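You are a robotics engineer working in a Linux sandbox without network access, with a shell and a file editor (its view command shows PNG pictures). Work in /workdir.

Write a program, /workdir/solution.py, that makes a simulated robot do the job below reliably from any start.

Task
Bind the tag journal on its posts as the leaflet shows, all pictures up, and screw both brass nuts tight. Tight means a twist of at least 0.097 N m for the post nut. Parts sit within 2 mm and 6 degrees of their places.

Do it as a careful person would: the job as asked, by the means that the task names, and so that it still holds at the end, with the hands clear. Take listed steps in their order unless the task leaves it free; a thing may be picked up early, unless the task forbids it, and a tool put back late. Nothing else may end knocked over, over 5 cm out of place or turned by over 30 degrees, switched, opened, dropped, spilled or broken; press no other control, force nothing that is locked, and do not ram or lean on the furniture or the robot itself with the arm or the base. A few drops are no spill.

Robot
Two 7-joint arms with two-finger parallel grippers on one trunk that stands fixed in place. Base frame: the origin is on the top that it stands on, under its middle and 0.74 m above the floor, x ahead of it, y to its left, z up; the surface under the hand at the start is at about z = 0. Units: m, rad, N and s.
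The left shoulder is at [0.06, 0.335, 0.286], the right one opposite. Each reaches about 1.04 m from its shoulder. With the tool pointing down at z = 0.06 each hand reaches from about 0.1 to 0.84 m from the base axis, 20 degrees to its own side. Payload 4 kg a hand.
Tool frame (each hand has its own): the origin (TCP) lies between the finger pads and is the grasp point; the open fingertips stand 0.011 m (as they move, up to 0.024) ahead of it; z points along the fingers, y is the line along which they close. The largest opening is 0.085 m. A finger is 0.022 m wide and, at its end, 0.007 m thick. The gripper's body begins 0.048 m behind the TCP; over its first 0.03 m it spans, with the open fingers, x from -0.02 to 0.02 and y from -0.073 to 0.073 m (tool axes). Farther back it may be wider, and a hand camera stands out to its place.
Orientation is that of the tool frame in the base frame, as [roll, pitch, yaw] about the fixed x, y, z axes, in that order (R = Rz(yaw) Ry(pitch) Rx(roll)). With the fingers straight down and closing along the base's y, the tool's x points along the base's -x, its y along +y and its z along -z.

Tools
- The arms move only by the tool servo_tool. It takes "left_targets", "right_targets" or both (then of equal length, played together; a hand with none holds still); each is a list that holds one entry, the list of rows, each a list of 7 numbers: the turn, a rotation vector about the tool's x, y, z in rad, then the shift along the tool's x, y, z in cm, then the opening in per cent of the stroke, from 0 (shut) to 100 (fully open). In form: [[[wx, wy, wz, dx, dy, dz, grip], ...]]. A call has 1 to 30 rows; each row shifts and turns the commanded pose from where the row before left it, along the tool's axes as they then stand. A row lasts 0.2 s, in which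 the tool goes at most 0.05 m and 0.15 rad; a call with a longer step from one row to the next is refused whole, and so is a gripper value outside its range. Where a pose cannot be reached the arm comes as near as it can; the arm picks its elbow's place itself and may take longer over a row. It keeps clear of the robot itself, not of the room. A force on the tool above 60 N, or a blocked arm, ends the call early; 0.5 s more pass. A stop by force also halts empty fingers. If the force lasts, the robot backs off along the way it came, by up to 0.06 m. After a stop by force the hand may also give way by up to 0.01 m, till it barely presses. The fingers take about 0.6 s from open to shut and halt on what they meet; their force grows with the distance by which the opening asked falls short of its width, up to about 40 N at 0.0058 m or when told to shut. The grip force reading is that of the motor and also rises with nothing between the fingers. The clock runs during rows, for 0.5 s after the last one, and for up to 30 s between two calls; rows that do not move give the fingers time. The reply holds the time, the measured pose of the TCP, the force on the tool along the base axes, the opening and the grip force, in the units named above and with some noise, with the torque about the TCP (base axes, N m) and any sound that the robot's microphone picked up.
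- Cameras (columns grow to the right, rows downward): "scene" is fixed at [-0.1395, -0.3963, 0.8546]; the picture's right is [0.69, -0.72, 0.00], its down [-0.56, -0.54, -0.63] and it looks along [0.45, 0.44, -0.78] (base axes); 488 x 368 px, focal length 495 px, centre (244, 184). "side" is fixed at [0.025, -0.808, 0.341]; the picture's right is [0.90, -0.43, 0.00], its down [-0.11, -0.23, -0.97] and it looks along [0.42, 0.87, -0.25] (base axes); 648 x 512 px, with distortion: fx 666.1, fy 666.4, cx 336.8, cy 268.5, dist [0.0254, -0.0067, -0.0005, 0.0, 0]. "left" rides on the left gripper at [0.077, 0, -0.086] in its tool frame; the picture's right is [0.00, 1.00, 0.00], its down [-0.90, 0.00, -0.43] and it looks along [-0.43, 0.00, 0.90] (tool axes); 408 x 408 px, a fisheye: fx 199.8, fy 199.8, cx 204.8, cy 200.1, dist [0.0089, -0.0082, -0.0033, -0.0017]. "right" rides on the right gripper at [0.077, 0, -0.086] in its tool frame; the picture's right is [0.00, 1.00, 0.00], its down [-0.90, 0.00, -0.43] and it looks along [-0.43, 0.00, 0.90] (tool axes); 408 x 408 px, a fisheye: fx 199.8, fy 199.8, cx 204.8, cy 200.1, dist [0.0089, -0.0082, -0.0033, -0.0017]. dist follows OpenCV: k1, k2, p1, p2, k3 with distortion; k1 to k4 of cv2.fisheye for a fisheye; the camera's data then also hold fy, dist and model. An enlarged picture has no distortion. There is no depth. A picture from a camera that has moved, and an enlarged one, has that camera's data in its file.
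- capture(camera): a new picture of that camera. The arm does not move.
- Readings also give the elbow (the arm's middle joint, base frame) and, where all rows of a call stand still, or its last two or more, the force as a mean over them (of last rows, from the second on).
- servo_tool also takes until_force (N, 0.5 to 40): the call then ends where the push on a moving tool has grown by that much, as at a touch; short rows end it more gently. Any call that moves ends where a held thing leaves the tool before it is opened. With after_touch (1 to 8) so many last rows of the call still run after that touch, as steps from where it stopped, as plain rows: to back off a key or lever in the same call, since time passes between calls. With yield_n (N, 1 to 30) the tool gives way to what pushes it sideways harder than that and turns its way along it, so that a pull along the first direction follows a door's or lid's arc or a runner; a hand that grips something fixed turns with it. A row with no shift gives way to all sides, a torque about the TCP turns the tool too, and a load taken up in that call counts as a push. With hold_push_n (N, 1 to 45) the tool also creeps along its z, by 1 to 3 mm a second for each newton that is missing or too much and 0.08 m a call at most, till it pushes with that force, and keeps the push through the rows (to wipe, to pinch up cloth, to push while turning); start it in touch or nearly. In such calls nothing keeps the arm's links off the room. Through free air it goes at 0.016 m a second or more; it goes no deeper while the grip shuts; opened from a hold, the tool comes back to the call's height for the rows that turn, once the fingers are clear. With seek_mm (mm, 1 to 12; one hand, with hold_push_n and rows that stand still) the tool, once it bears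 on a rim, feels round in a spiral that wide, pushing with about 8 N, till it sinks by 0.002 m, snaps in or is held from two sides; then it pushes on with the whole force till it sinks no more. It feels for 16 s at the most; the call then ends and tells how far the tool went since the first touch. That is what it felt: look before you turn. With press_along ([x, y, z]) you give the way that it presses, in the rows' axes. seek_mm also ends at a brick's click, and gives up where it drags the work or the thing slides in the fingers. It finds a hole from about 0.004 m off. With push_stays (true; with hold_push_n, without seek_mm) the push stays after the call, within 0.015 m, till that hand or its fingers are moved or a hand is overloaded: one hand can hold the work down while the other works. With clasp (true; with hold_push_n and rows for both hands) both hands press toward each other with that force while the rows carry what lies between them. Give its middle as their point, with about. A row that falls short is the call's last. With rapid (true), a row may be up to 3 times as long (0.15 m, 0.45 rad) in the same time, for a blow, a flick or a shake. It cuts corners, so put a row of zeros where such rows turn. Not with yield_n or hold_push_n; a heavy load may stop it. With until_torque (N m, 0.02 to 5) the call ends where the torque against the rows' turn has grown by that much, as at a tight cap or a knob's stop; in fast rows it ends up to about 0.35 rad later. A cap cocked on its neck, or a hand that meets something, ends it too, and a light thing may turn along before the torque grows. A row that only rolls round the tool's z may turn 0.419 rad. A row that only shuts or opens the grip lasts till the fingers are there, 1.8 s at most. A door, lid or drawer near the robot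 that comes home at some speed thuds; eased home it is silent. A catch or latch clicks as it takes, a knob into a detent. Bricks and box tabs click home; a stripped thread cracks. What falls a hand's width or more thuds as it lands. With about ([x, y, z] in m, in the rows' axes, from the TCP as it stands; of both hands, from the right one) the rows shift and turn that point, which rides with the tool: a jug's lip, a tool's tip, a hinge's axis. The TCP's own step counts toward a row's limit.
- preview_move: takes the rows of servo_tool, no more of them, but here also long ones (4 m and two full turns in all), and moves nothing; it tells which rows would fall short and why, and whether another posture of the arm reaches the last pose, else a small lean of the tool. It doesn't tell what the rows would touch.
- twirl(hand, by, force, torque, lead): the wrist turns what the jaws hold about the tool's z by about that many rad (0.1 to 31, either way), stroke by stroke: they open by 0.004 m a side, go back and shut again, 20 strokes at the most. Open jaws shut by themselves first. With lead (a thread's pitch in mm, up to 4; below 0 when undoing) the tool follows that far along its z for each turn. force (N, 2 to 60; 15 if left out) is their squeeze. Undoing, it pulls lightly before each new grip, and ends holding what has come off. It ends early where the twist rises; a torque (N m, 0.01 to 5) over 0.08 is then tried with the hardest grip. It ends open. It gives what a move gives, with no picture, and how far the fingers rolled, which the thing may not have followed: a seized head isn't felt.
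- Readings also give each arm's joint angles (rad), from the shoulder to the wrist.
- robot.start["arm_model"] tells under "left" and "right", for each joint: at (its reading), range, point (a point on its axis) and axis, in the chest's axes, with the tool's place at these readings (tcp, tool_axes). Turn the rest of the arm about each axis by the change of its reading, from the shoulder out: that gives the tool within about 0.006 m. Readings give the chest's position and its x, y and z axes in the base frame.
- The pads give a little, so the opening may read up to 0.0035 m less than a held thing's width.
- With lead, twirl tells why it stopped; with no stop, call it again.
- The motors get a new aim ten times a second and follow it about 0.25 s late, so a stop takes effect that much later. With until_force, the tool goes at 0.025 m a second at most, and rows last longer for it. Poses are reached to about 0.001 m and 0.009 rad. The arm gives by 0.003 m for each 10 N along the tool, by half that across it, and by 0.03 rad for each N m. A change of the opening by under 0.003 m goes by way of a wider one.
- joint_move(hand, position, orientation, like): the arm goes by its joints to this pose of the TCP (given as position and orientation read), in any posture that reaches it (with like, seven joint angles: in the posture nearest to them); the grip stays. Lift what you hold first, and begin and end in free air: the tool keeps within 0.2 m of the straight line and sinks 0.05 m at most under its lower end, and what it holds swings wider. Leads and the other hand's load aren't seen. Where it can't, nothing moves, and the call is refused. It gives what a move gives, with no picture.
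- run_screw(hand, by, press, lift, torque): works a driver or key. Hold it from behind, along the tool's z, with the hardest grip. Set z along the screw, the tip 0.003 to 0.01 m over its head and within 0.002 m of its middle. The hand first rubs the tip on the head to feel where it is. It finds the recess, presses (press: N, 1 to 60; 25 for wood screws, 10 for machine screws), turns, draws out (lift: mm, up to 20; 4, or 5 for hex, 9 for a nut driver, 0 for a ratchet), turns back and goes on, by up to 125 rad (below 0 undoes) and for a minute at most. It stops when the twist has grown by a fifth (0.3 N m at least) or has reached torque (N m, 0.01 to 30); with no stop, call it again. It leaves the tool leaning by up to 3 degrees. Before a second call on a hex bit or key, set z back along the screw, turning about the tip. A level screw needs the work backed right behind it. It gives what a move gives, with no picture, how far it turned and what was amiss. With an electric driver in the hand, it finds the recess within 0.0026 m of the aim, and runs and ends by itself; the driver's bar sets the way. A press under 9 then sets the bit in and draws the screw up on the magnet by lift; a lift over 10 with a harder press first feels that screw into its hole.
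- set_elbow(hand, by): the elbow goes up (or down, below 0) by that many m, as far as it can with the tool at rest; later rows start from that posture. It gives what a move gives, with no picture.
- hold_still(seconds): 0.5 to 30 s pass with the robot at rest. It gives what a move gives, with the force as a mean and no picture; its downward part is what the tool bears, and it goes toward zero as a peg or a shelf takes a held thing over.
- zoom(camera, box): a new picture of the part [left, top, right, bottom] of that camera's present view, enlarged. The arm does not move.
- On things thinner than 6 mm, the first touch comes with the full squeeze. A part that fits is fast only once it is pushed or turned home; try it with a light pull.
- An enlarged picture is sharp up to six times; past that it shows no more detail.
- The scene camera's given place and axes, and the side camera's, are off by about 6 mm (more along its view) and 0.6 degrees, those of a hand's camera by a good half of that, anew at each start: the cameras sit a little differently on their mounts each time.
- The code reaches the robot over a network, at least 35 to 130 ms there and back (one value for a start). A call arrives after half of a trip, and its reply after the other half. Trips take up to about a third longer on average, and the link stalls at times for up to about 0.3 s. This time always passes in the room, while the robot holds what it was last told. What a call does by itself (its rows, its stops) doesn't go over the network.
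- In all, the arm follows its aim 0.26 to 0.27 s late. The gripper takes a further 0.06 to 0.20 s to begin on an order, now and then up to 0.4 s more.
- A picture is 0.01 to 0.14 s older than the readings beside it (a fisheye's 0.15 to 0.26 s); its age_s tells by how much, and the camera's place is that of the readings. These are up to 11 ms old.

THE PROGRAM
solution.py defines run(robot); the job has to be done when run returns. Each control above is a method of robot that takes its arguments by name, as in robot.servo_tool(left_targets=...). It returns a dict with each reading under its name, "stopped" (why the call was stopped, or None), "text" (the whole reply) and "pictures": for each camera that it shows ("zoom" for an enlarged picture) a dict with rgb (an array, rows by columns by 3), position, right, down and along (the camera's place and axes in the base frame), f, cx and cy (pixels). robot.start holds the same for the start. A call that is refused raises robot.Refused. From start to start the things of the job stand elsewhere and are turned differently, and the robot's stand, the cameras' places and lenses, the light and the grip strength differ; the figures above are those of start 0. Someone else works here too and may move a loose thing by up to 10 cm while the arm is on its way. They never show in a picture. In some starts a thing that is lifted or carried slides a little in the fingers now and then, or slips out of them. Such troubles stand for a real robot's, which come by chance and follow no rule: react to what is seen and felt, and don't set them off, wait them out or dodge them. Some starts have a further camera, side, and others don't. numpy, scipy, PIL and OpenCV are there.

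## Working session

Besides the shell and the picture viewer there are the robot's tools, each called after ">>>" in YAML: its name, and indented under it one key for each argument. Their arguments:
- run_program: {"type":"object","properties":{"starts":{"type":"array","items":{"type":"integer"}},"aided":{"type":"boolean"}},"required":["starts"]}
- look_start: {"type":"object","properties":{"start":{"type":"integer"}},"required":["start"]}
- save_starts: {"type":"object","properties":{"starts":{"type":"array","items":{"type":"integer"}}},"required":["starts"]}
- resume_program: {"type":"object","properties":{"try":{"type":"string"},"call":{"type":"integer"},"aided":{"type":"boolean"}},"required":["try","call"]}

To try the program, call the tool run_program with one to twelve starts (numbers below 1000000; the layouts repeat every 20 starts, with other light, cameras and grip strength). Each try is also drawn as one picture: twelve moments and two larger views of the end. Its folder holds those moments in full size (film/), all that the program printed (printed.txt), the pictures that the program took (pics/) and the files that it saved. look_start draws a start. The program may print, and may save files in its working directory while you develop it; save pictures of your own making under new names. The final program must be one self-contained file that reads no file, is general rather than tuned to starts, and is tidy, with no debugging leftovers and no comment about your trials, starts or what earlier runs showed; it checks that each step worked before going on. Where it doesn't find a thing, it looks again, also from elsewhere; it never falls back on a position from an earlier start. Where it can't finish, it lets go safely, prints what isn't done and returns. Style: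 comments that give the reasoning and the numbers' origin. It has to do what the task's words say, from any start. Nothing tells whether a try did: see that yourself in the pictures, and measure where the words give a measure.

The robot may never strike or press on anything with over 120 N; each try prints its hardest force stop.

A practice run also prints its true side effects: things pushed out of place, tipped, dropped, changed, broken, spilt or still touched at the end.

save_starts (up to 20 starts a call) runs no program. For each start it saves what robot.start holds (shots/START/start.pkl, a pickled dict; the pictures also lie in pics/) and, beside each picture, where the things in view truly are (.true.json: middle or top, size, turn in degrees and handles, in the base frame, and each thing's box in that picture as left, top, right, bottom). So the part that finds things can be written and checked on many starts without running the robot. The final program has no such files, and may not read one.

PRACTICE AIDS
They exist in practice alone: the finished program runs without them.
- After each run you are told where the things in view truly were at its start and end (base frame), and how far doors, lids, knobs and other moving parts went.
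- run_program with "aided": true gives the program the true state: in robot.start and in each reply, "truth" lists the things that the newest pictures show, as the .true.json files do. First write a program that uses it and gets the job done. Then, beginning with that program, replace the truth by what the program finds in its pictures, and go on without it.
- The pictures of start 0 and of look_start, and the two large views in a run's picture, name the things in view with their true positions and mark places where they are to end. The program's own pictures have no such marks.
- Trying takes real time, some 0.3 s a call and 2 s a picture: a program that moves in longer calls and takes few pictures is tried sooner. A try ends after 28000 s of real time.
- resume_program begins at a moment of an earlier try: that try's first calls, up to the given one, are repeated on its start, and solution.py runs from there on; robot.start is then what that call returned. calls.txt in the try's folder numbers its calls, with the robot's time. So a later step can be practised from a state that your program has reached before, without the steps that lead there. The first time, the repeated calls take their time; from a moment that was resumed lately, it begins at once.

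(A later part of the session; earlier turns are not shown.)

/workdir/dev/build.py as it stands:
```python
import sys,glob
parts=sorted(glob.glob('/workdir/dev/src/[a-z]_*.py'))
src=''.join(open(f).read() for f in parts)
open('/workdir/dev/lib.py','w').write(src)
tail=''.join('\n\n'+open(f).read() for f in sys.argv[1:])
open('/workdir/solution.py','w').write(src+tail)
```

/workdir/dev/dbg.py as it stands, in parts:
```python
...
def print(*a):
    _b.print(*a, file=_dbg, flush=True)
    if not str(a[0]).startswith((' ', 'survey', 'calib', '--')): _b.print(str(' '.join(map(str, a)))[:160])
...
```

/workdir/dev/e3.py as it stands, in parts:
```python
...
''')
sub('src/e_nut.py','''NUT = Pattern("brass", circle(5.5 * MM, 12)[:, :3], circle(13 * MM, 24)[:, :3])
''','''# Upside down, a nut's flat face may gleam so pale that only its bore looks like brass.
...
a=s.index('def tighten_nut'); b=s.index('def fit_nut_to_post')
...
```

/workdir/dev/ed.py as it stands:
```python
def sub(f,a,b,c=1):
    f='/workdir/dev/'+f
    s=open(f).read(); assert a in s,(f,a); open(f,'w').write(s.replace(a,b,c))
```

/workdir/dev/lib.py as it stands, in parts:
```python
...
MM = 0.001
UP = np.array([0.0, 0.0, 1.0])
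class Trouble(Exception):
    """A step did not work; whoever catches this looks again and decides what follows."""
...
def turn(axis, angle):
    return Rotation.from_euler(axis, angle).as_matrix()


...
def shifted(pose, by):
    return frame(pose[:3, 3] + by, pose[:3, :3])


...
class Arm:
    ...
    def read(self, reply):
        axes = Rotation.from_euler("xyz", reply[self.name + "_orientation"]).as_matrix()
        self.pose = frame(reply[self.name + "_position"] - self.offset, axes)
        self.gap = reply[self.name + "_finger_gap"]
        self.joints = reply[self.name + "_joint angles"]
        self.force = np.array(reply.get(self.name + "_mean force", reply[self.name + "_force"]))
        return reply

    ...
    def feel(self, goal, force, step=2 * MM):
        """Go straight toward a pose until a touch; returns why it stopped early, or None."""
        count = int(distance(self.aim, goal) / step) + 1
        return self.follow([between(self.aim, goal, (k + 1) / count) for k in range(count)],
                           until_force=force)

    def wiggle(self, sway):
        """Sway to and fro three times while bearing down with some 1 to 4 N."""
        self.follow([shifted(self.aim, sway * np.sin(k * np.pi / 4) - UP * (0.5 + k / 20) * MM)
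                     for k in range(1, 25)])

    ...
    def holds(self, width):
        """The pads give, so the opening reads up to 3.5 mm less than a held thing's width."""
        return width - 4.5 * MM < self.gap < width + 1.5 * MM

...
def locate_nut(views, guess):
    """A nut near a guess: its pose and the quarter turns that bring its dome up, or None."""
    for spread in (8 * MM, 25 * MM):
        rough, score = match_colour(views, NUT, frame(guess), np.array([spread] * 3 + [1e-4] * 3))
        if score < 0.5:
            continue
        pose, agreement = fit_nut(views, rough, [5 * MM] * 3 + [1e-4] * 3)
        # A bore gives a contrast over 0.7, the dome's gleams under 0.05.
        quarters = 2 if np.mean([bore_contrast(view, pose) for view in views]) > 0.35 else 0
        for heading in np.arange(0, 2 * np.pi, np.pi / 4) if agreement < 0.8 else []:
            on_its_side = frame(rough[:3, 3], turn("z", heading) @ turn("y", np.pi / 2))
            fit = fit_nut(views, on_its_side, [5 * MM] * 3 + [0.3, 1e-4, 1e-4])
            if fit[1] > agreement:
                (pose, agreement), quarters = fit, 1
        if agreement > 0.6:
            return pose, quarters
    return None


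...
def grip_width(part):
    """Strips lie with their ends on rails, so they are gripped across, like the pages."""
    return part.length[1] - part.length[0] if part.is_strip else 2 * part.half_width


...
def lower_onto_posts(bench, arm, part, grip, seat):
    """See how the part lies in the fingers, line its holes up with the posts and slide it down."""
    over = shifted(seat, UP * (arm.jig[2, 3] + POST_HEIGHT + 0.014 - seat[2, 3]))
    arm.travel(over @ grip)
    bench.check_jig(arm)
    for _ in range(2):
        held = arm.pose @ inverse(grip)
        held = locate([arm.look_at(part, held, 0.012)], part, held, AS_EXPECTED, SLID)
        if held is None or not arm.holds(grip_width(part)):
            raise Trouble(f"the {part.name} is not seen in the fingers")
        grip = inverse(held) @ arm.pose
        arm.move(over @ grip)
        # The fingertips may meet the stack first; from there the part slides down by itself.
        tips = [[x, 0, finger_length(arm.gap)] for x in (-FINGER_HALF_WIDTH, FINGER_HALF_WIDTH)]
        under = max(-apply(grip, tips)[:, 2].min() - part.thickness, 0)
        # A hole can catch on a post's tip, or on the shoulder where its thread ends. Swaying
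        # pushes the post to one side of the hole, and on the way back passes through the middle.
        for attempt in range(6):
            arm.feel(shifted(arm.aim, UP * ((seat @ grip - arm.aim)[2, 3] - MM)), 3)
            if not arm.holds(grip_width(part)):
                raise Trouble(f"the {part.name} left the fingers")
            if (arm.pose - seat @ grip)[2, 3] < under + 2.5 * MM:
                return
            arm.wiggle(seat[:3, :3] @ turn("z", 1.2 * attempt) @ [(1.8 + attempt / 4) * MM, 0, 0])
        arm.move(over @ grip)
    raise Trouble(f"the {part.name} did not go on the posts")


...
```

```bash
cd /workdir/dev && cat > e4.py <<'E'
from ed import sub
sub('src/e_nut.py','if score < 0.5:','if score < 0.42:')
sub('src/e_nut.py','''        if agreement > 0.6:
''','''        if agreement > 0.68:     # nuts give over 0.8, other yellow things under 0.55
''')
sub('src/g_stack.py','''        for attempt in range(6):
            arm.feel(shifted(arm.aim, UP * ((seat @ grip - arm.aim)[2, 3] - MM)), 3)
            if not arm.holds(grip_width(part)):
                raise Trouble(f"the {part.name} left the fingers")
            if (arm.pose - seat @ grip)[2, 3] < under + 2.5 * MM:
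                return
            arm.wiggle(seat[:3, :3] @ turn("z", 1.2 * attempt) @ [(1.8 + attempt / 4) * MM, 0, 0])
''','''        left = []                # how much of the way was left at each stop
        while len(left) < 6 or left[-1] < left[-6] - 3 * MM:
            if left:
                sway = min(1.55 + len(left) / 4, 3) * MM
                arm.wiggle(seat[:3, :3] @ turn("z", 1.2 * (len(left) - 1)) @ [sway, 0, 0])
            arm.feel(shifted(arm.aim, UP * ((seat @ grip - arm.aim)[2, 3] - MM)), 3)
            if not arm.holds(grip_width(part)):
                raise Trouble(f"the {part.name} left the fingers")
            left.append((arm.pose - seat @ grip)[2, 3])
            if left[-1] < under + 2.5 * MM:
                return
''')
E
python3 e4.py && python3 build.py dbg.py && awk 'length>100 {print FILENAME":"FNR": "length}' src/*.py | wc -l && python3 - <<'E'
import ast,re,collections
s=open('/workdir/dev/lib.py').read(); t=ast.parse(s)
defs=set()
for n in ast.walk(t):
    if isinstance(n,(ast.FunctionDef,ast.ClassDef)): defs.add(n.name)
    if isinstance(n,ast.Name) and isinstance(n.ctx,ast.Store) and n.id.isupper(): defs.add(n.id)
    if isinstance(n,ast.Attribute) and isinstance(n.ctx,ast.Store): defs.add(n.attr)
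    if isinstance(n,ast.alias): defs.add(n.asname or n.name)
used=collections.Counter([n.id for n in ast.walk(t) if isinstance(n,ast.Name) and isinstance(n.ctx,ast.Load)]+[n.attr for n in ast.walk(t) if isinstance(n,ast.Attribute) and isinstance(n.ctx,ast.Load)])
print([d for d in defs if not used[d]])
for f in ast.walk(t):
    if isinstance(f,ast.FunctionDef):
        st={n.id for n in ast.walk(f) if isinstance(n,ast.Name) and isinstance(n.ctx,ast.Store)}|{a.arg for a in f.args.args}
        ld={n.id for n in ast.walk(f) if isinstance(n,ast.Name) and isinstance(n.ctx,ast.Load)}
        if st-ld-{'_','self'}: print(f.name,st-ld-{'_','self'})
E
awk 'length>100 {print FILENAME":"FNR": "$0}' src/*.py
```

```text
26
['__post_init__', 'run', '__init__', 'tilt_of']
src/b_robot.py:83:                             and np.linalg.norm(turn_between(pose, other)) < 0.15 for other in self.barred))
src/b_robot.py:169:         ways = [[self.within_reach(pose) for pose in line(in_lane(self.aim), in_lane(goal), 0.04, angle)]
src/b_robot.py:172:         if distance(self.aim, shifted(goal, UP * (self.aim - goal)[2, 3])) < 0.04 and abs(spin) < 0.3:
src/c_view.py:79:             blocks.append(((-wide, side * inner, -0.06), (wide, side * (self.gap / 2 + 0.011), tip)))
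src/c_view.py:80:             blocks.append(((-0.02, side * (inner + 0.006), -0.06), (0.02, side * 0.08, tip - 0.036)))
src/c_view.py:91:         """For each pixel, how surely it has one of these colours and none of the others (0 to 1)."""
src/d_shape.py:235:         edges = [find_edges(view, pose, contours(part, apply(inverse(pose), view.camera[:3, 3])), reach)
src/d_shape.py:242:             off = np.concatenate([edge_errors(view, trial, found) for view, found in zip(views, edges)])
src/d_shape.py:245:             return np.r_[np.sign(off) * scale * np.sqrt(np.log1p((off / scale) ** 2)), drift / spread]
src/e_nut.py:7:     (NUT_WIDTH / 2, -NUT_WALL / 2), (NUT_WIDTH / 2, NUT_WALL / 2), (0.0055, 0.0069), (0.0025, 0.0074))])
src/e_nut.py:20:     radii = ((nut_extent(view, pose) - SIDES @ centre) / np.maximum(rays @ SIDES.T, 1e-6)).min(axis=1)
src/e_nut.py:38:         gaps = [(outline @ SIDES.T - nut_extent(view, pose)).max(axis=1) * view.pixel_size(pose[:3, 3])
src/f_bench.py:75:         arm.travel(raised(frame(apply(arm.jig, [0.02, 0, 0]), hand_axes(np.pi / 2 * np.sign(self.jig[1, 0])))))
src/f_bench.py:100:             pose = arm.within_reach(frame(apply(guess, JIG.middle) - axes @ [ahead, aside, 0.1], axes))
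src/f_bench.py:111:         brass = [np.mean([sample(view.share("brass"), view.project(apply(end, shafts))) for view in views])
src/f_bench.py:198:                              box_distance(in_jig[body], [-0.011, -0.03, 0], [0.105, 0.03, 0.05])], axis=0)
src/h_nuts.py:37:     return all(any(arm.reaches(at_nut(post_tip(arm, side) + UP * 0.03, heading)) for heading in HEADINGS)
src/h_nuts.py:48:             options += [(strain(bench, arm, at_nut(place, heading, lean)) + extra, arm, heading, lean)
src/h_nuts.py:50:     return sorted((option for option in options if option[0] < np.inf), key=lambda option: option[0])
src/h_nuts.py:96:         options = nut_grips(bench, nut[:3, 3], [arm], (along, along + np.pi) if quarters == 1 else HEADINGS)
src/h_nuts.py:97:         goal = options and work_place(bench, arm, (0, options[0][3], *TIPPING_LEANS * (quarters > 0)))
src/h_nuts.py:132:                      key=lambda place: box_distance(apply(inverse(bench.jig), place), low, high) == 0)[:8]
src/h_nuts.py:147:     return min(HEADINGS, key=lambda heading: abs(arm.posture(at_nut(post_tip(arm, side), heading))[2] - roll))
src/h_nuts.py:183:     rough, score = match_colour(views, NUT, frame(tip + UP * 2 * MM), np.array([3 * MM] * 3 + [1e-4] * 3))
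src/h_nuts.py:192:     arm = bench.find_stack() if again else min(filter(reaches_posts, bench.arms), key=lambda arm: arm.parked)
src/z_run.py:39:     print("Not done: " + "; ".join(undone) if undone else "The journal is bound and both nuts are tight.")
```

```bash
cd /workdir/dev; wc -l src/*.py; cat build.py; cat dbg.py; cat ed.py
```

```text
  103 src/a_head.py
  256 src/b_robot.py
  119 src/c_view.py
  301 src/d_shape.py
   77 src/e_nut.py
  201 src/f_bench.py
  158 src/g_stack.py
  223 src/h_nuts.py
   39 src/z_run.py
 1477 total
import sys,glob
parts=sorted(glob.glob('/workdir/dev/src/[a-z]_*.py'))
src=''.join(open(f).read() for f in parts)
open('/workdir/dev/lib.py','w').write(src)
tail=''.join('\n\n'+open(f).read() for f in sys.argv[1:])
open('/workdir/solution.py','w').write(src+tail)
import pickle, time as _time
LOG = []
import builtins as _b
_dbg = open('debug.txt', 'w')
def print(*a):
    _b.print(*a, file=_dbg, flush=True)
    if not str(a[0]).startswith((' ', 'survey', 'calib', '--')): _b.print(str(' '.join(map(str, a)))[:160])
def r1(v, k=1e3): return np.round(np.asarray(v) * k, 1).tolist()
def pstr(p): return f"{r1(p[:3, 3])} rpy {r1(Rotation.from_matrix(p[:3, :3]).as_euler('xyz'), 57.3)}"
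_follow = Arm.follow
def follow(self, path, **o):
    r = _follow(self, path, **o)
    if o or r or abs(self.force).max() > 2 or distance(self.pose, self.aim) > .002: print(f'    {self.name} {list(o.items())[:2]} stop={r and r.replace("stopped in row ", "").replace("the force on the tool changed by as much as was asked", "TOUCH").split("; the commanded")[0]} at {r1(self.pose[:3, 3])} aim-err {r1((self.pose - self.aim)[:3, 3])} goal {r1(path[-1][:3, 3])} F {self.force} gap {self.gap}')
    return r
Arm.follow = follow
_set_gap = Arm.set_gap
def set_gap(self, g):
    _set_gap(self, g); print(f'    gap asked {g:.4f} got {self.gap} F {self.force} at {r1(self.pose[:3, 3])} aim-err {r1((self.pose - self.aim)[:3, 3])}')
Arm.set_gap = set_gap
def entry(kind, v, **k):
    LOG.append(dict(kind=kind, arm=v.arm.name, gap=v.gap, lens=v.lens, mount=v.arm.mount.copy(), white=v.arm.white, **k))
_fit_edges = fit_edges
PAIR = []
def fit_edges(views, part, rough, guess, spread, reach):
    out = _fit_edges(views, part, rough, guess, spread, reach); PAIR.append(out)
    if len(PAIR) < 2: return out
    pose, q = max(PAIR, key=lambda f: f[1]); PAIR.clear()
    d = inverse(guess) @ pose
    print(f'  fit#{len(LOG)}+{len(views)} {views[0].arm.name} {part.name[:6]} q={q:.2f} {pstr(pose)} | d {pstr(d)}')
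    for v in views: entry('locate', v, part=part.name, guess=guess, spread=spread, pose=pose, q=q)
    return out
_locate = locate
def locate(views, part, guess, *spreads):
    PAIR.clear(); n = len(LOG); pose = _locate(views, part, guess, *spreads)
    if n == len(LOG):
        print(f'  fit#{len(LOG)} {part.name} NO COLOUR at {pstr(guess)}')
        for v in views: entry('locate', v, part=part.name, guess=guess, spread=spreads[-1], pose=guess, q=0)
    return pose
_wiggle = Arm.wiggle
def wiggle(self, sway):
    _wiggle(self, sway); print(f'    wiggle {r1(sway)} -> {r1(self.pose[:3, 3])} F {self.force}')
Arm.wiggle = wiggle
_calibrate = calibrate
def calibrate(arm, views, guess):
    q = _calibrate(arm, views, guess); print('calibrate', arm.name, len(views), round(q, 2), r1(arm.mount), pstr(arm.jig))
    for v in views: entry('calib', v, guess=guess, pose=arm.jig)
    return q
_survey = Bench.survey
def survey(self, *a):
    _survey(self, *a); print('survey', a, 'leaflet', None if self.leaflet is None else pstr(self.leaflet))
    for v in self.views: LOG.append(dict(kind='tile', arm=v.arm.name, gap=v.gap, lens=v.lens, mount=v.arm.mount.copy(), white=v.arm.white))
Bench.survey = survey
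_fit_nut = fit_nut
def fit_nut(views, guess, spread):
    pose, q = _fit_nut(views, guess, spread)
    if spread[0] < .004:
        print(f'  {"heldnut" if len(views) == 1 else "postnut"}#{len(LOG)} q={q:.2f} {r1(pose[:3, 3])} d {r1((pose - guess)[:3, 3])}')
        for v in views: entry('nut', v, pose=pose, guess=guess[:3, 3], q=q)
    QS.append(round(float(q), 2)); return pose, q
QS = []
_locate_nut = locate_nut
def locate_nut(views, guess):
    QS.clear(); f = _locate_nut(views, guess)
    print(f'  nut#{len(LOG)} {views[0].arm.name} guess {r1(guess)} ->', f and (r1(f[0][:3, 3]), int(f[1]), r1(f[0][:3, 2], 1)), QS, f and [round(bore_contrast(v, f[0]), 2) for v in views])
    for v in views: entry('nut', v, pose=f[0] if f else frame(guess), guess=guess, q=0)
    return f
_twirl = Arm.twirl
def twirl(self, by, torque, pitch):
    t = _twirl(self, by, torque, pitch); print(f'    twirl {by} {torque} -> {t} {r1(self.pose[:3, 3])}', self.last['text'].split('1.0]]')[-1].replace('\n', '|')[-150:]); return t
Arm.twirl = twirl
_read = Arm.read
def read(self, reply):
    self.last = reply
    extra = [l for l in reply.get('text', '').split('\n') if 'sound' in l or 'heard' in l or 'microphone' in l]
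    if extra: print('    SOUND', extra, reply.get('time'))
    return _read(self, reply)
Arm.read = read
_pick_up = Arm.pick_up
def pick_up(self, goal, width):
    _pick_up(self, goal, width); print(f"    picked t={self.last['time']} grip force {self.last[self.name + '_finger_force']}")
Arm.pick_up = pick_up
_match_colour = match_colour
def match_colour(views, pattern, guess, spread, blur=MM):
    pose, score = _match_colour(views, pattern, guess, spread, blur)
    if pattern.colour == 'walnut':
        print(f'  jig#{len(LOG)} score {score:.2f} d {pstr(inverse(guess) @ pose)}')
        if score < .4 or distance(pose, guess) > .005: entry('jig', views[0], pose=pose, guess=guess)
    return pose, score
_stack_part = stack_part
def stack_part(bench, part, again):
    print('--', part.name, again, bench.arms[0].last['time']); _stack_part(bench, part, again)
_work_place = work_place
def work_place(bench, arm, leans):
    t = _time.process_time(); g = _work_place(bench, arm, leans); print('  work place', arm.name, leans, g, round(_time.process_time() - t, 1)); return g
def dump(robot):
    pickle.dump((robot.start, LOG), open('log.pkl', 'wb'))
_run = run
def run(robot):
    try: _run(robot)
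    finally: dump(robot)
def sub(f,a,b,c=1):
    f='/workdir/dev/'+f
    s=open(f).read(); assert a in s,(f,a); open(f,'w').write(s.replace(a,b,c))
```

```bash
cd /workdir/dev; cat src/a_head.py src/b_robot.py src/c_view.py
```

```text
"""Bind the tag journal: stack its parts on the two posts and screw the cap nuts tight.

Everything is found with the two hand cameras. Each of them is first calibrated on the
back cover, because a hole leaves only 0.5 mm round its post. Every part is then looked
at before it is gripped, again in the fingers over the posts, and once more on the stack.
Units are m, rad and N; a pose is a 4 x 4 matrix in the base frame.
"""
from dataclasses import dataclass, replace
from functools import partial

import cv2
import numpy as np
from scipy.ndimage import gaussian_filter1d
from scipy.optimize import least_squares
from scipy.spatial.transform import Rotation

MM = 0.001
UP = np.array([0.0, 0.0, 1.0])


class Trouble(Exception):
    """A step did not work; whoever catches this looks again and decides what follows."""


# ------------------------------------------------------------------------------ geometry

def frame(position=(0, 0, 0), axes=np.eye(3)):
    pose = np.eye(4)
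    pose[:3, :3], pose[:3, 3] = axes, position
    return pose


def turn(axis, angle):
    return Rotation.from_euler(axis, angle).as_matrix()


def apply(pose, points):
    return np.asarray(points) @ pose[:3, :3].T + pose[:3, 3]


def inverse(pose):
    return frame(-pose[:3, :3].T @ pose[:3, 3], pose[:3, :3].T)


def shifted(pose, by):
    return frame(pose[:3, 3] + by, pose[:3, :3])


def nudged(pose, change):
    """The pose after a shift (first three numbers) and a turn, both along its own axes."""
    return pose @ frame(change[:3], Rotation.from_rotvec(change[3:6]).as_matrix())


def turn_between(a, b):
    return Rotation.from_matrix(a[:3, :3].T @ b[:3, :3]).as_rotvec()


def distance(a, b):
    return float(np.linalg.norm(a[:3, 3] - b[:3, 3]))


def wrapped(angle):
    return (angle + np.pi) % (2 * np.pi) - np.pi


def yaw_of(pose):
    return float(np.arctan2(pose[1, 0], pose[0, 0]))


def tilt_of(pose):
    return float(np.arccos(np.clip(pose[2, 2], -1, 1)))


def levelled(pose):
    return frame(pose[:3, 3], turn("z", yaw_of(pose)))


def hand_axes(heading, lean=0.0):
    """Fingers down, camera toward the heading; a lean above 0 swings the camera upward."""
    return turn("z", heading) @ np.diag([1.0, -1.0, -1.0]) @ turn("y", lean)


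def between(start, goal, share, spin=0.0):
    """The pose that share of the way from start to goal, turning by spin about the vertical."""
    rest = turn_between(frame(axes=turn("z", spin)) @ start, goal)
    return frame((1 - share) * start[:3, 3] + share * goal[:3, 3],
                 turn("z", share * spin) @ start[:3, :3]
                 @ Rotation.from_rotvec(share * rest).as_matrix())


def line(start, goal, step, spin=0.0):
    """Poses from start to goal, at most step and 0.13 rad apart. They begin and end slowly:
    after a sudden stop the arm rests up to 3 mm off, after a gentle one under 1 mm."""
    angle = abs(spin) + np.linalg.norm(turn_between(frame(axes=turn("z", spin)) @ start, goal))
    count = int(np.pi / 2 * max(distance(start, goal) / step, angle / 0.13)) + 3
    return [between(start, goal, (1 - np.cos(np.pi * (k + 1) / count)) / 2, spin)
            for k in range(count)]


def box_distance(points, low, high):
    return np.linalg.norm(np.maximum(np.maximum(low - points, points - high), 0), axis=-1)


# ----------------------------------------------------------------------------- the robot

# Link lengths and the shoulder's place, from the arm model in robot.start.
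SHOULDER = np.array([0.06, 0.335, 0.286])
UPPER_ARM, FOREARM, WRIST_TO_TCP = 0.421, 0.314, 0.3095
# The elbow's stop and the stretched arm keep the wrist 0.235 to 0.735 m from the shoulder.
REACH = (0.245, 0.715)
WRIST_BEND = 1.95            # joint 6 stops at 2.04
WRIST_ROLL = 2.55            # joint 7 stops at 3.05; the elbow's place is worth up to 0.5
STROKE = 0.085
FINGER_HALF_WIDTH = 0.011
CAMERA = frame([0.0768, 0.0, -0.086],
               turn("y", -0.4447) @ turn("z", np.pi / 2))    # in the tool frame, as given
# Balls (x, y, z, radius in the tool frame) round knuckles, body, camera, boxes and wrist.
HAND_BALLS = np.array([
    [0, 0.05, -0.05, 0.023], [0, -0.05, -0.05, 0.023], [0, 0, -0.1, 0.04],
    [0.083, 0, -0.098, 0.025], [-0.05, 0, -0.095, 0.032], [0.06, 0.025, -0.155, 0.033],
    [0.06, -0.025, -0.155, 0.033], [0, 0, -0.16, 0.046], [0, 0, -0.21, 0.046],
    [0, 0, -0.26, 0.046], [0, 0, -0.31, 0.05]])
TRAVEL_HEIGHT = 0.118        # TCP height at which the fingertips clear a nut on its post


def finger_length(gap):
    """How far the fingertips stand ahead of the TCP: they swing on 57 mm links (fitted to
    touches on the table; it gives the stated 0.011 m when open and 0.024 m when shut)."""
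    return float(np.sqrt(0.05715 ** 2 - (gap / 2 - 0.005) ** 2) - 0.0325)


def raised(pose):
    return shifted(pose, UP * max(TRAVEL_HEIGHT - pose[2, 3], 0))


class Arm:
    """One arm: moves in absolute poses, its readings, and pictures from its camera."""

    def __init__(self, robot, name):
        self.robot, self.name = robot, name
        self.side = 1 if name == "left" else -1
        self.shoulder = SHOULDER * [1, self.side, 1]
        self.lens = robot.start["pictures"][name]
        self.mount = np.zeros(6)     # how the camera truly sits, against its given place
        self.jig = None              # the posts as this arm's own readings place them
        self.lane = (0.2, 0.38)      # the range of x that is free for going sideways
        self.barred = []             # poses that it has fallen short of
        self.parked = False
        self.picked_at = None        # where the thing in the fingers was taken from
        self.opening = 100.0
        self.gap = STROKE
        first = View(self.lens, self)
        self.white = table_colour(first)
        # TCP readings and camera places differ by a fixed half millimetre or so; all
        # poses here are in the camera's terms.
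        self.offset = robot.start[name + "_position"] - first.tool[:3, 3]
        self.read(robot.start)
        self.aim = self.pose.copy()  # the commanded pose, from which the next row starts

    def read(self, reply):
        axes = Rotation.from_euler("xyz", reply[self.name + "_orientation"]).as_matrix()
        self.pose = frame(reply[self.name + "_position"] - self.offset, axes)
        self.gap = reply[self.name + "_finger_gap"]
        self.joints = reply[self.name + "_joint angles"]
        self.force = np.array(reply.get(self.name + "_mean force", reply[self.name + "_force"]))
        return reply

    def posture(self, pose):
        """The wrist's place, bend and roll at a pose, with the elbow upward."""
        wrist = pose[:3, 3] - WRIST_TO_TCP * pose[:3, 2]
        span = np.linalg.norm(wrist - self.shoulder)
        out = (wrist - self.shoulder) / span
        rise = UP - out * out[2]
        ahead = (UPPER_ARM ** 2 - FOREARM ** 2 + span ** 2) / (2 * span)
        height = np.sqrt(max(UPPER_ARM ** 2 - ahead ** 2, 0))
        elbow = self.shoulder + out * ahead + rise / np.linalg.norm(rise) * height
        bend = np.arccos(np.clip(pose[:3, 2] @ (wrist - elbow) / FOREARM, -1, 1))
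        across = pose[:3, :3].T @ np.cross(UP, out)
        return wrist, bend, -np.arctan2(across[0], -across[1])

    def reaches(self, pose):
        wrist, bend, roll = self.posture(pose)
        return (REACH[0] < np.linalg.norm(wrist - self.shoulder) < REACH[1]
                and bend < WRIST_BEND and abs(roll) < WRIST_ROLL
                and not any(distance(pose, other) < 0.06
                            and np.linalg.norm(turn_between(pose, other)) < 0.15 for other in self.barred))

    def within_reach(self, pose):
        """The pose, pushed outward if it lies too near the shoulder for the elbow's stop."""
        out = self.posture(pose)[0] - self.shoulder
        lack = np.sqrt(max(REACH[0] ** 2 - out[2] ** 2, 0)) / np.hypot(*out[:2]) - 1
        return shifted(pose, out * [1, 1, 0] * max(lack, 0))

    def follow(self, path, **options):
        """Run through the poses, a row each. Returns why the arm stopped early, or None."""
        rows = [[*map(float, turn_between(a, b)), *map(float, (inverse(a) @ b)[:3, 3] * 100),
                 self.opening] for a, b in zip([self.aim] + path, path)]
        self.parked = False
        for first in range(0, len(rows), 30):
            targets = {self.name + "_targets": [rows[first:first + 30]]}
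            stopped = self.read(self.robot.servo_tool(**targets, **options))["stopped"]
            if stopped:
                self.take_up_aim(path[-1])
                return stopped
        self.aim = path[-1].copy()
        return None

    def take_up_aim(self, goal):
        """After a stop the commanded pose lies on the way, as far along as the tool got."""
        way = (goal - self.aim)[:3, 3] / max(distance(goal, self.aim), 1e-9)
        on_line = shifted(self.aim, way * (way @ (self.pose - self.aim)[:3, 3]))
        self.aim = on_line if self.is_at(on_line) else self.pose.copy()

    def is_at(self, pose):
        return (distance(self.pose, pose) < 2.5 * MM
                and np.linalg.norm(turn_between(self.pose, pose)) < 0.02)

    def arrive(self, path):
        """Follow a path through free air and rest, so that a picture, which is 0.2 s old,
        agrees with the camera's place."""
        goal = path[-1]
        for _ in range(3):
            stopped = self.follow(path + [goal] * 3)
            if stopped:
                raise Trouble(f"the {self.name} arm stopped: {stopped}")
            if self.is_at(goal):
                # The commanded pose cannot be read, and the joints move in steps worth up
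                # to 1 mm, so each rest corrects only a share of the estimate.
                self.aim = between(self.aim, self.pose, 0.25)
                return
            self.aim = self.pose.copy()
            path = line(self.aim, goal, 0.01)
        self.barred.append(goal)
        raise Trouble(f"the {self.name} arm fell short of its goal")

    def move(self, goal, step=0.015):
        self.arrive(line(self.aim, goal, step))

    def feel(self, goal, force, step=2 * MM):
        """Go straight toward a pose until a touch; returns why it stopped early, or None."""
        count = int(distance(self.aim, goal) / step) + 1
        return self.follow([between(self.aim, goal, (k + 1) / count) for k in range(count)],
                           until_force=force)

    def wiggle(self, sway):
        """Sway to and fro three times while bearing down with some 1 to 4 N."""
        self.follow([shifted(self.aim, sway * np.sin(k * np.pi / 4) - UP * (0.5 + k / 20) * MM)
                     for k in range(1, 25)])

    def turn_on(self, axis, angle):
        """Turn what the fingers hold clockwise about an upright axis, bearing down with 3 N."""
        stopped = self.follow([frame(axis, turn("z", -part_way)) @ frame(-axis) @ self.aim
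                               for part_way in np.linspace(0, angle, 30)], hold_push_n=3)
        self.aim = self.pose.copy()      # the tool has crept by an unknown amount
        if stopped:
            raise Trouble(f"the {self.name} arm stopped: {stopped}")

    def twirl(self, by, torque, pitch):
        """Screw a thing on stroke by stroke; tells whether its twist rose to that torque."""
        reply = self.read(self.robot.twirl(hand=self.name, by=by, torque=torque, lead=pitch / MM))
        self.aim, self.opening = self.pose.copy(), self.gap / STROKE * 100
        return "rose to the torque" in (reply["stopped"] or "")

    def travel(self, goal):
        """Go up, into the free lane, along it, out and down to a pose, turning in the lane
        the way that the wrist has room for."""
        def in_lane(pose):
            return shifted(raised(pose), [np.clip(pose[0, 3], *self.lane) - pose[0, 3], 0, 0])

        spin = wrapped(np.arctan2(goal[1, 1], goal[0, 1])
                       - np.arctan2(self.aim[1, 1], self.aim[0, 1]))
        ways = [[self.within_reach(pose) for pose in line(in_lane(self.aim), in_lane(goal), 0.04, angle)]
                for angle in (spin, spin - np.copysign(2 * np.pi, spin))]
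        along = min(ways, key=self.roll_needed)
        if distance(self.aim, shifted(goal, UP * (self.aim - goal)[2, 3])) < 0.04 and abs(spin) < 0.3:
            along = []      # nearly straight above or below: no need for the lane
        stops = [self.aim, raised(self.aim)] + along + [raised(goal), goal]
        path = []
        for a, b in zip(stops, stops[1:]):
            if distance(a, b) > 0.1 * MM or np.linalg.norm(turn_between(a, b)) > 0.001:
                short = distance(a, b) < 0.045 and np.linalg.norm(turn_between(a, b)) < 0.14
                path += [b] if short and any(b is pose for pose in along[1:]) else line(a, b, 0.03)
        self.arrive(path + [goal])

    def roll_needed(self, path):
        rolls = np.unwrap([self.posture(pose)[2] for pose in [self.aim] + path])
        turns = round((self.side * self.joints[6] - rolls[0]) / (2 * np.pi))
        return abs(rolls[-1] + 2 * np.pi * turns)

    def park(self):
        """Wait high up and to the side. There, well above everything, a move by the joints
        also brings the elbow back on top, from which it strays as the arm works."""
        if self.parked:
            return
        goal = frame([0.38, 0.48 * self.side, 0.34], hand_axes(0.0))
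        self.travel(goal)
        if abs(self.joints[2]) > 0.4 or self.joints[1] < 0:
            self.read(self.robot.joint_move(
                hand=self.name, position=list(map(float, goal[:3, 3] + self.offset)),
                orientation=[np.pi, 0.0, 0.0], like=[-0.43, 0.15, 0.0, 1.5, 0.0, 1.5, 0.43]))
            self.aim = goal
        self.parked = True

    def set_gap(self, gap):
        self.opening = float(np.clip(gap / STROKE * 100, 0, 100))
        self.follow([self.aim] * 3)

    def holds(self, width):
        """The pads give, so the opening reads up to 3.5 mm less than a held thing's width."""
        return width - 4.5 * MM < self.gap < width + 1.5 * MM

    def pick_up(self, goal, width):
        """Feel down to a grip pose and shut the fingers on something of this width."""
        growth = finger_length(width) - finger_length(self.gap)    # fingers lengthen as they shut
        self.move(shifted(goal, UP * 0.012), 0.025)
        if self.feel(shifted(goal, goal[:3, 2] * growth), 3):
            goal = shifted(self.aim, -goal[:3, 2] * growth)        # they are to brush the surface
        self.follow([goal] * 2)
        self.grip(width)

    def grip(self, width):
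        self.picked_at = None
        self.set_gap(0)
        if not self.holds(width):
            self.set_gap(max(width, self.gap) + 0.012)
            raise Trouble("the fingers missed")
        self.picked_at = self.aim.copy()

    def in_fingers(self, place):
        """Where the middle of a thing at this place comes to lie, in the tool frame, once
        the fingers have centred it."""
        return apply(inverse(self.pose), place) * [1, 0, 1]

    def release(self):
        self.set_gap(self.gap + 0.010)
        self.picked_at = None
        self.move(raised(self.aim))

    def set_down(self, goal):
        """Go over to a pose and feel down till what the fingers hold stands there."""
        self.travel(shifted(goal, UP * 0.015))
        self.feel(shifted(goal, -UP * 0.02), 3)

    def zoom(self, points):
        """An enlarged picture that just holds these points."""
        height, width = self.lens["rgb"].shape[:2]
        camera = nudged(self.pose @ CAMERA, self.mount)
        pixels = to_pixels(self.lens, apply(inverse(camera), points))
        low, high = pixels.min(axis=0), pixels.max(axis=0)
        half = np.maximum((high - low) / 2, width / 12)     # past six times it shows no more
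        box = np.clip(np.r_[(low + high) / 2 - half, (low + high) / 2 + half],
                      [0, 0, 20, 20], [width - 20, height - 20, width, height])
        reply = self.robot.zoom(camera=self.name, box=[int(round(v)) for v in box])
        return View(reply["pictures"]["zoom"], self)

    def look_at(self, part, pose, margin):
        return self.zoom(apply(pose, part.corners(margin)))


# ------------------------------------------------------------------------------ pictures

# Colours as log(red / green), log(blue / green) and log(green), each less the table's:
# so taken they hardly change with the light or the camera. Medians over sample pictures.
COLOURS = {
    "table": (0.0, 0.0, -0.1), "mat": (-0.03, 0.07, -0.5), "board": (0.14, -0.28, -0.2),
    "paper": (0.055, -0.13, 0.0), "walnut": (0.19, -0.10, -0.85), "black": (0.04, -0.01, -1.2),
    "pink": (0.32, 0.05, -0.28), "yellow": (0.12, -0.54, -0.2), "blue": (-0.20, 0.17, -0.26),
    "orange": (0.37, -0.43, -0.36), "green": (-0.27, -0.15, -0.65),
    "leather": (0.50, -0.40, -0.75), "sage": (-0.12, -0.07, -0.35)}
COLOUR_SPREAD = np.array([0.04, 0.05, 0.22])    # shadows change the last one most
SHEEN = 0.1    # the lamp's gleam adds white to a colour, about this share of the table's


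def to_pixels(lens, points):
    """Project points given in the camera's axes; pixel (0, 0) is centred on (0, 0)."""
    x, y, z = np.moveaxis(points, -1, 0)
    if lens.get("model") == "fisheye":
        radius = np.hypot(x, y) + 1e-12
        angle = np.arctan2(radius, z)
        scale = angle * np.polyval([*lens["dist"][::-1], 1], angle ** 2) / radius
    else:
        scale = 1 / np.maximum(z, 1e-6)
    return np.stack([x * scale * lens["f"] + lens["cx"] - 0.5,
                     y * scale * lens.get("fy", lens["f"]) + lens["cy"] - 0.5], axis=-1)


def sample(image, pixels):
    pixels = pixels.astype(np.float32)
    rows = pixels.reshape(-1, pixels.shape[-2], 2)
    values = cv2.remap(image, rows, None, cv2.INTER_LINEAR, borderMode=cv2.BORDER_REPLICATE)
    return values.reshape(pixels.shape[:-1] + image.shape[2:])


def log_colour(rgb):
    red, green, blue = np.moveaxis(np.log(rgb + 1), -1, 0)
    return np.stack([red - green, blue - green, green], axis=-1)


def grid(x_range, y_range, z, cell):
    x, y = np.meshgrid(np.arange(*x_range, cell), np.arange(*y_range, cell))
    return np.stack([x, y, np.full_like(x, z)], axis=-1)


class View:
    """A picture from a hand camera, with the place it was taken from."""

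    def __init__(self, picture, arm):
        self.lens, self.arm = picture, arm
        self.rgb = picture["rgb"].astype(np.float32)
        axes = np.column_stack([picture["right"], picture["down"], picture["along"]])
        self.given = frame(picture["position"], Rotation.from_matrix(axes).as_matrix())
        self.tool = self.given @ inverse(CAMERA)
        self.gap = arm.gap
        self.shares = None

    @property
    def camera(self):
        return nudged(self.given, self.arm.mount)

    def project(self, points):
        return to_pixels(self.lens, apply(inverse(self.camera), points))

    def pixel_size(self, point):
        return float(np.linalg.norm(point - self.given[:3, 3]) / self.lens["f"])

    def shows(self, points, margin=0.7 * MM):
        """Which points are in the picture and not behind the hand's own body or fingers."""
        pixels = self.project(points)
        seen = ((pixels > 2) & (pixels < np.array(self.rgb.shape[1::-1]) - 3)).all(axis=-1)
        sight = apply(inverse(self.camera), points)
        seen &= sight[..., 2] > 0.53 * np.linalg.norm(sight, axis=-1)    # the lens's circle
        eye = apply(inverse(self.tool), self.camera[:3, 3])
        rays = apply(inverse(self.tool), points) - eye + 1e-9
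        inner, tip = self.gap / 2 - margin, finger_length(self.gap) + margin
        wide = FINGER_HALF_WIDTH + margin
        blocks = [((-0.04, -0.08, -0.2), (0.021, 0.08, -0.047))]
        for side in (1, -1):
            blocks.append(((-wide, side * inner, -0.06), (wide, side * (self.gap / 2 + 0.011), tip)))
            blocks.append(((-0.02, side * (inner + 0.006), -0.06), (0.02, side * 0.08, tip - 0.036)))
        for low, high in blocks:
            a, b = (low - eye) / rays, (high - eye) / rays
            enter, leave = np.minimum(a, b).max(axis=-1), np.maximum(a, b).min(axis=-1)
            seen &= (enter > leave) | (enter > 1) | (leave < 0)
        return seen

    def colours(self):
        return log_colour(cv2.GaussianBlur(self.rgb, (0, 0), 0.7)) - self.arm.white

    def share(self, names):
        """For each pixel, how surely it has one of these colours and none of the others (0 to 1)."""
        if self.shares is None:
            colours = self.colours()
            weights = {key: colour_likeness(colours, mean) for key, mean in COLOURS.items()}
            total = sum(weights.values())
            self.shares = {key: w / total for key, w in weights.items()}
            # Brass has every brightness, but always far less blue than the boards.
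            self.shares["brass"] = np.clip((-colours[..., 1] - 0.35) / 0.3, 0, 1)
        return sum(self.shares[name] for name in names.split()).astype(np.float32)


def colour_likeness(colours, mean):
    """A long-tailed bell round a known colour, drawn out the way that a gleam changes it."""
    rgb = np.exp(np.array([mean[0], 0, mean[1]]) + mean[2])
    gleam = log_colour(255 * (rgb + SHEEN)) - log_colour(255 * rgb)
    whiten = np.linalg.cholesky(np.linalg.inv(np.diag(COLOUR_SPREAD ** 2) + np.outer(gleam, gleam)))
    return (1 + (((colours - mean) @ whiten) ** 2).sum(axis=-1) / 4) ** -4


def table_colour(view):
    """Most of what a camera sees from above is the grey table: the commonest light tint."""
    points = grid((0.1, 0.6), (-0.6, 0.6), 0.0, 0.005)
    rgb = sample(view.rgb, view.project(points))[view.shows(points)]
    colours = log_colour(rgb[rgb.max(axis=1) < 250])
    colours = colours[colours[:, 2] > np.median(colours[:, 2]) - 0.2]
    grey = colours[colours[:, 1] > np.percentile(colours[:, 1], 80) - 0.1]
    return np.r_[np.median(grey[:, :2], axis=0), np.percentile(grey[:, 2], 70)]
```

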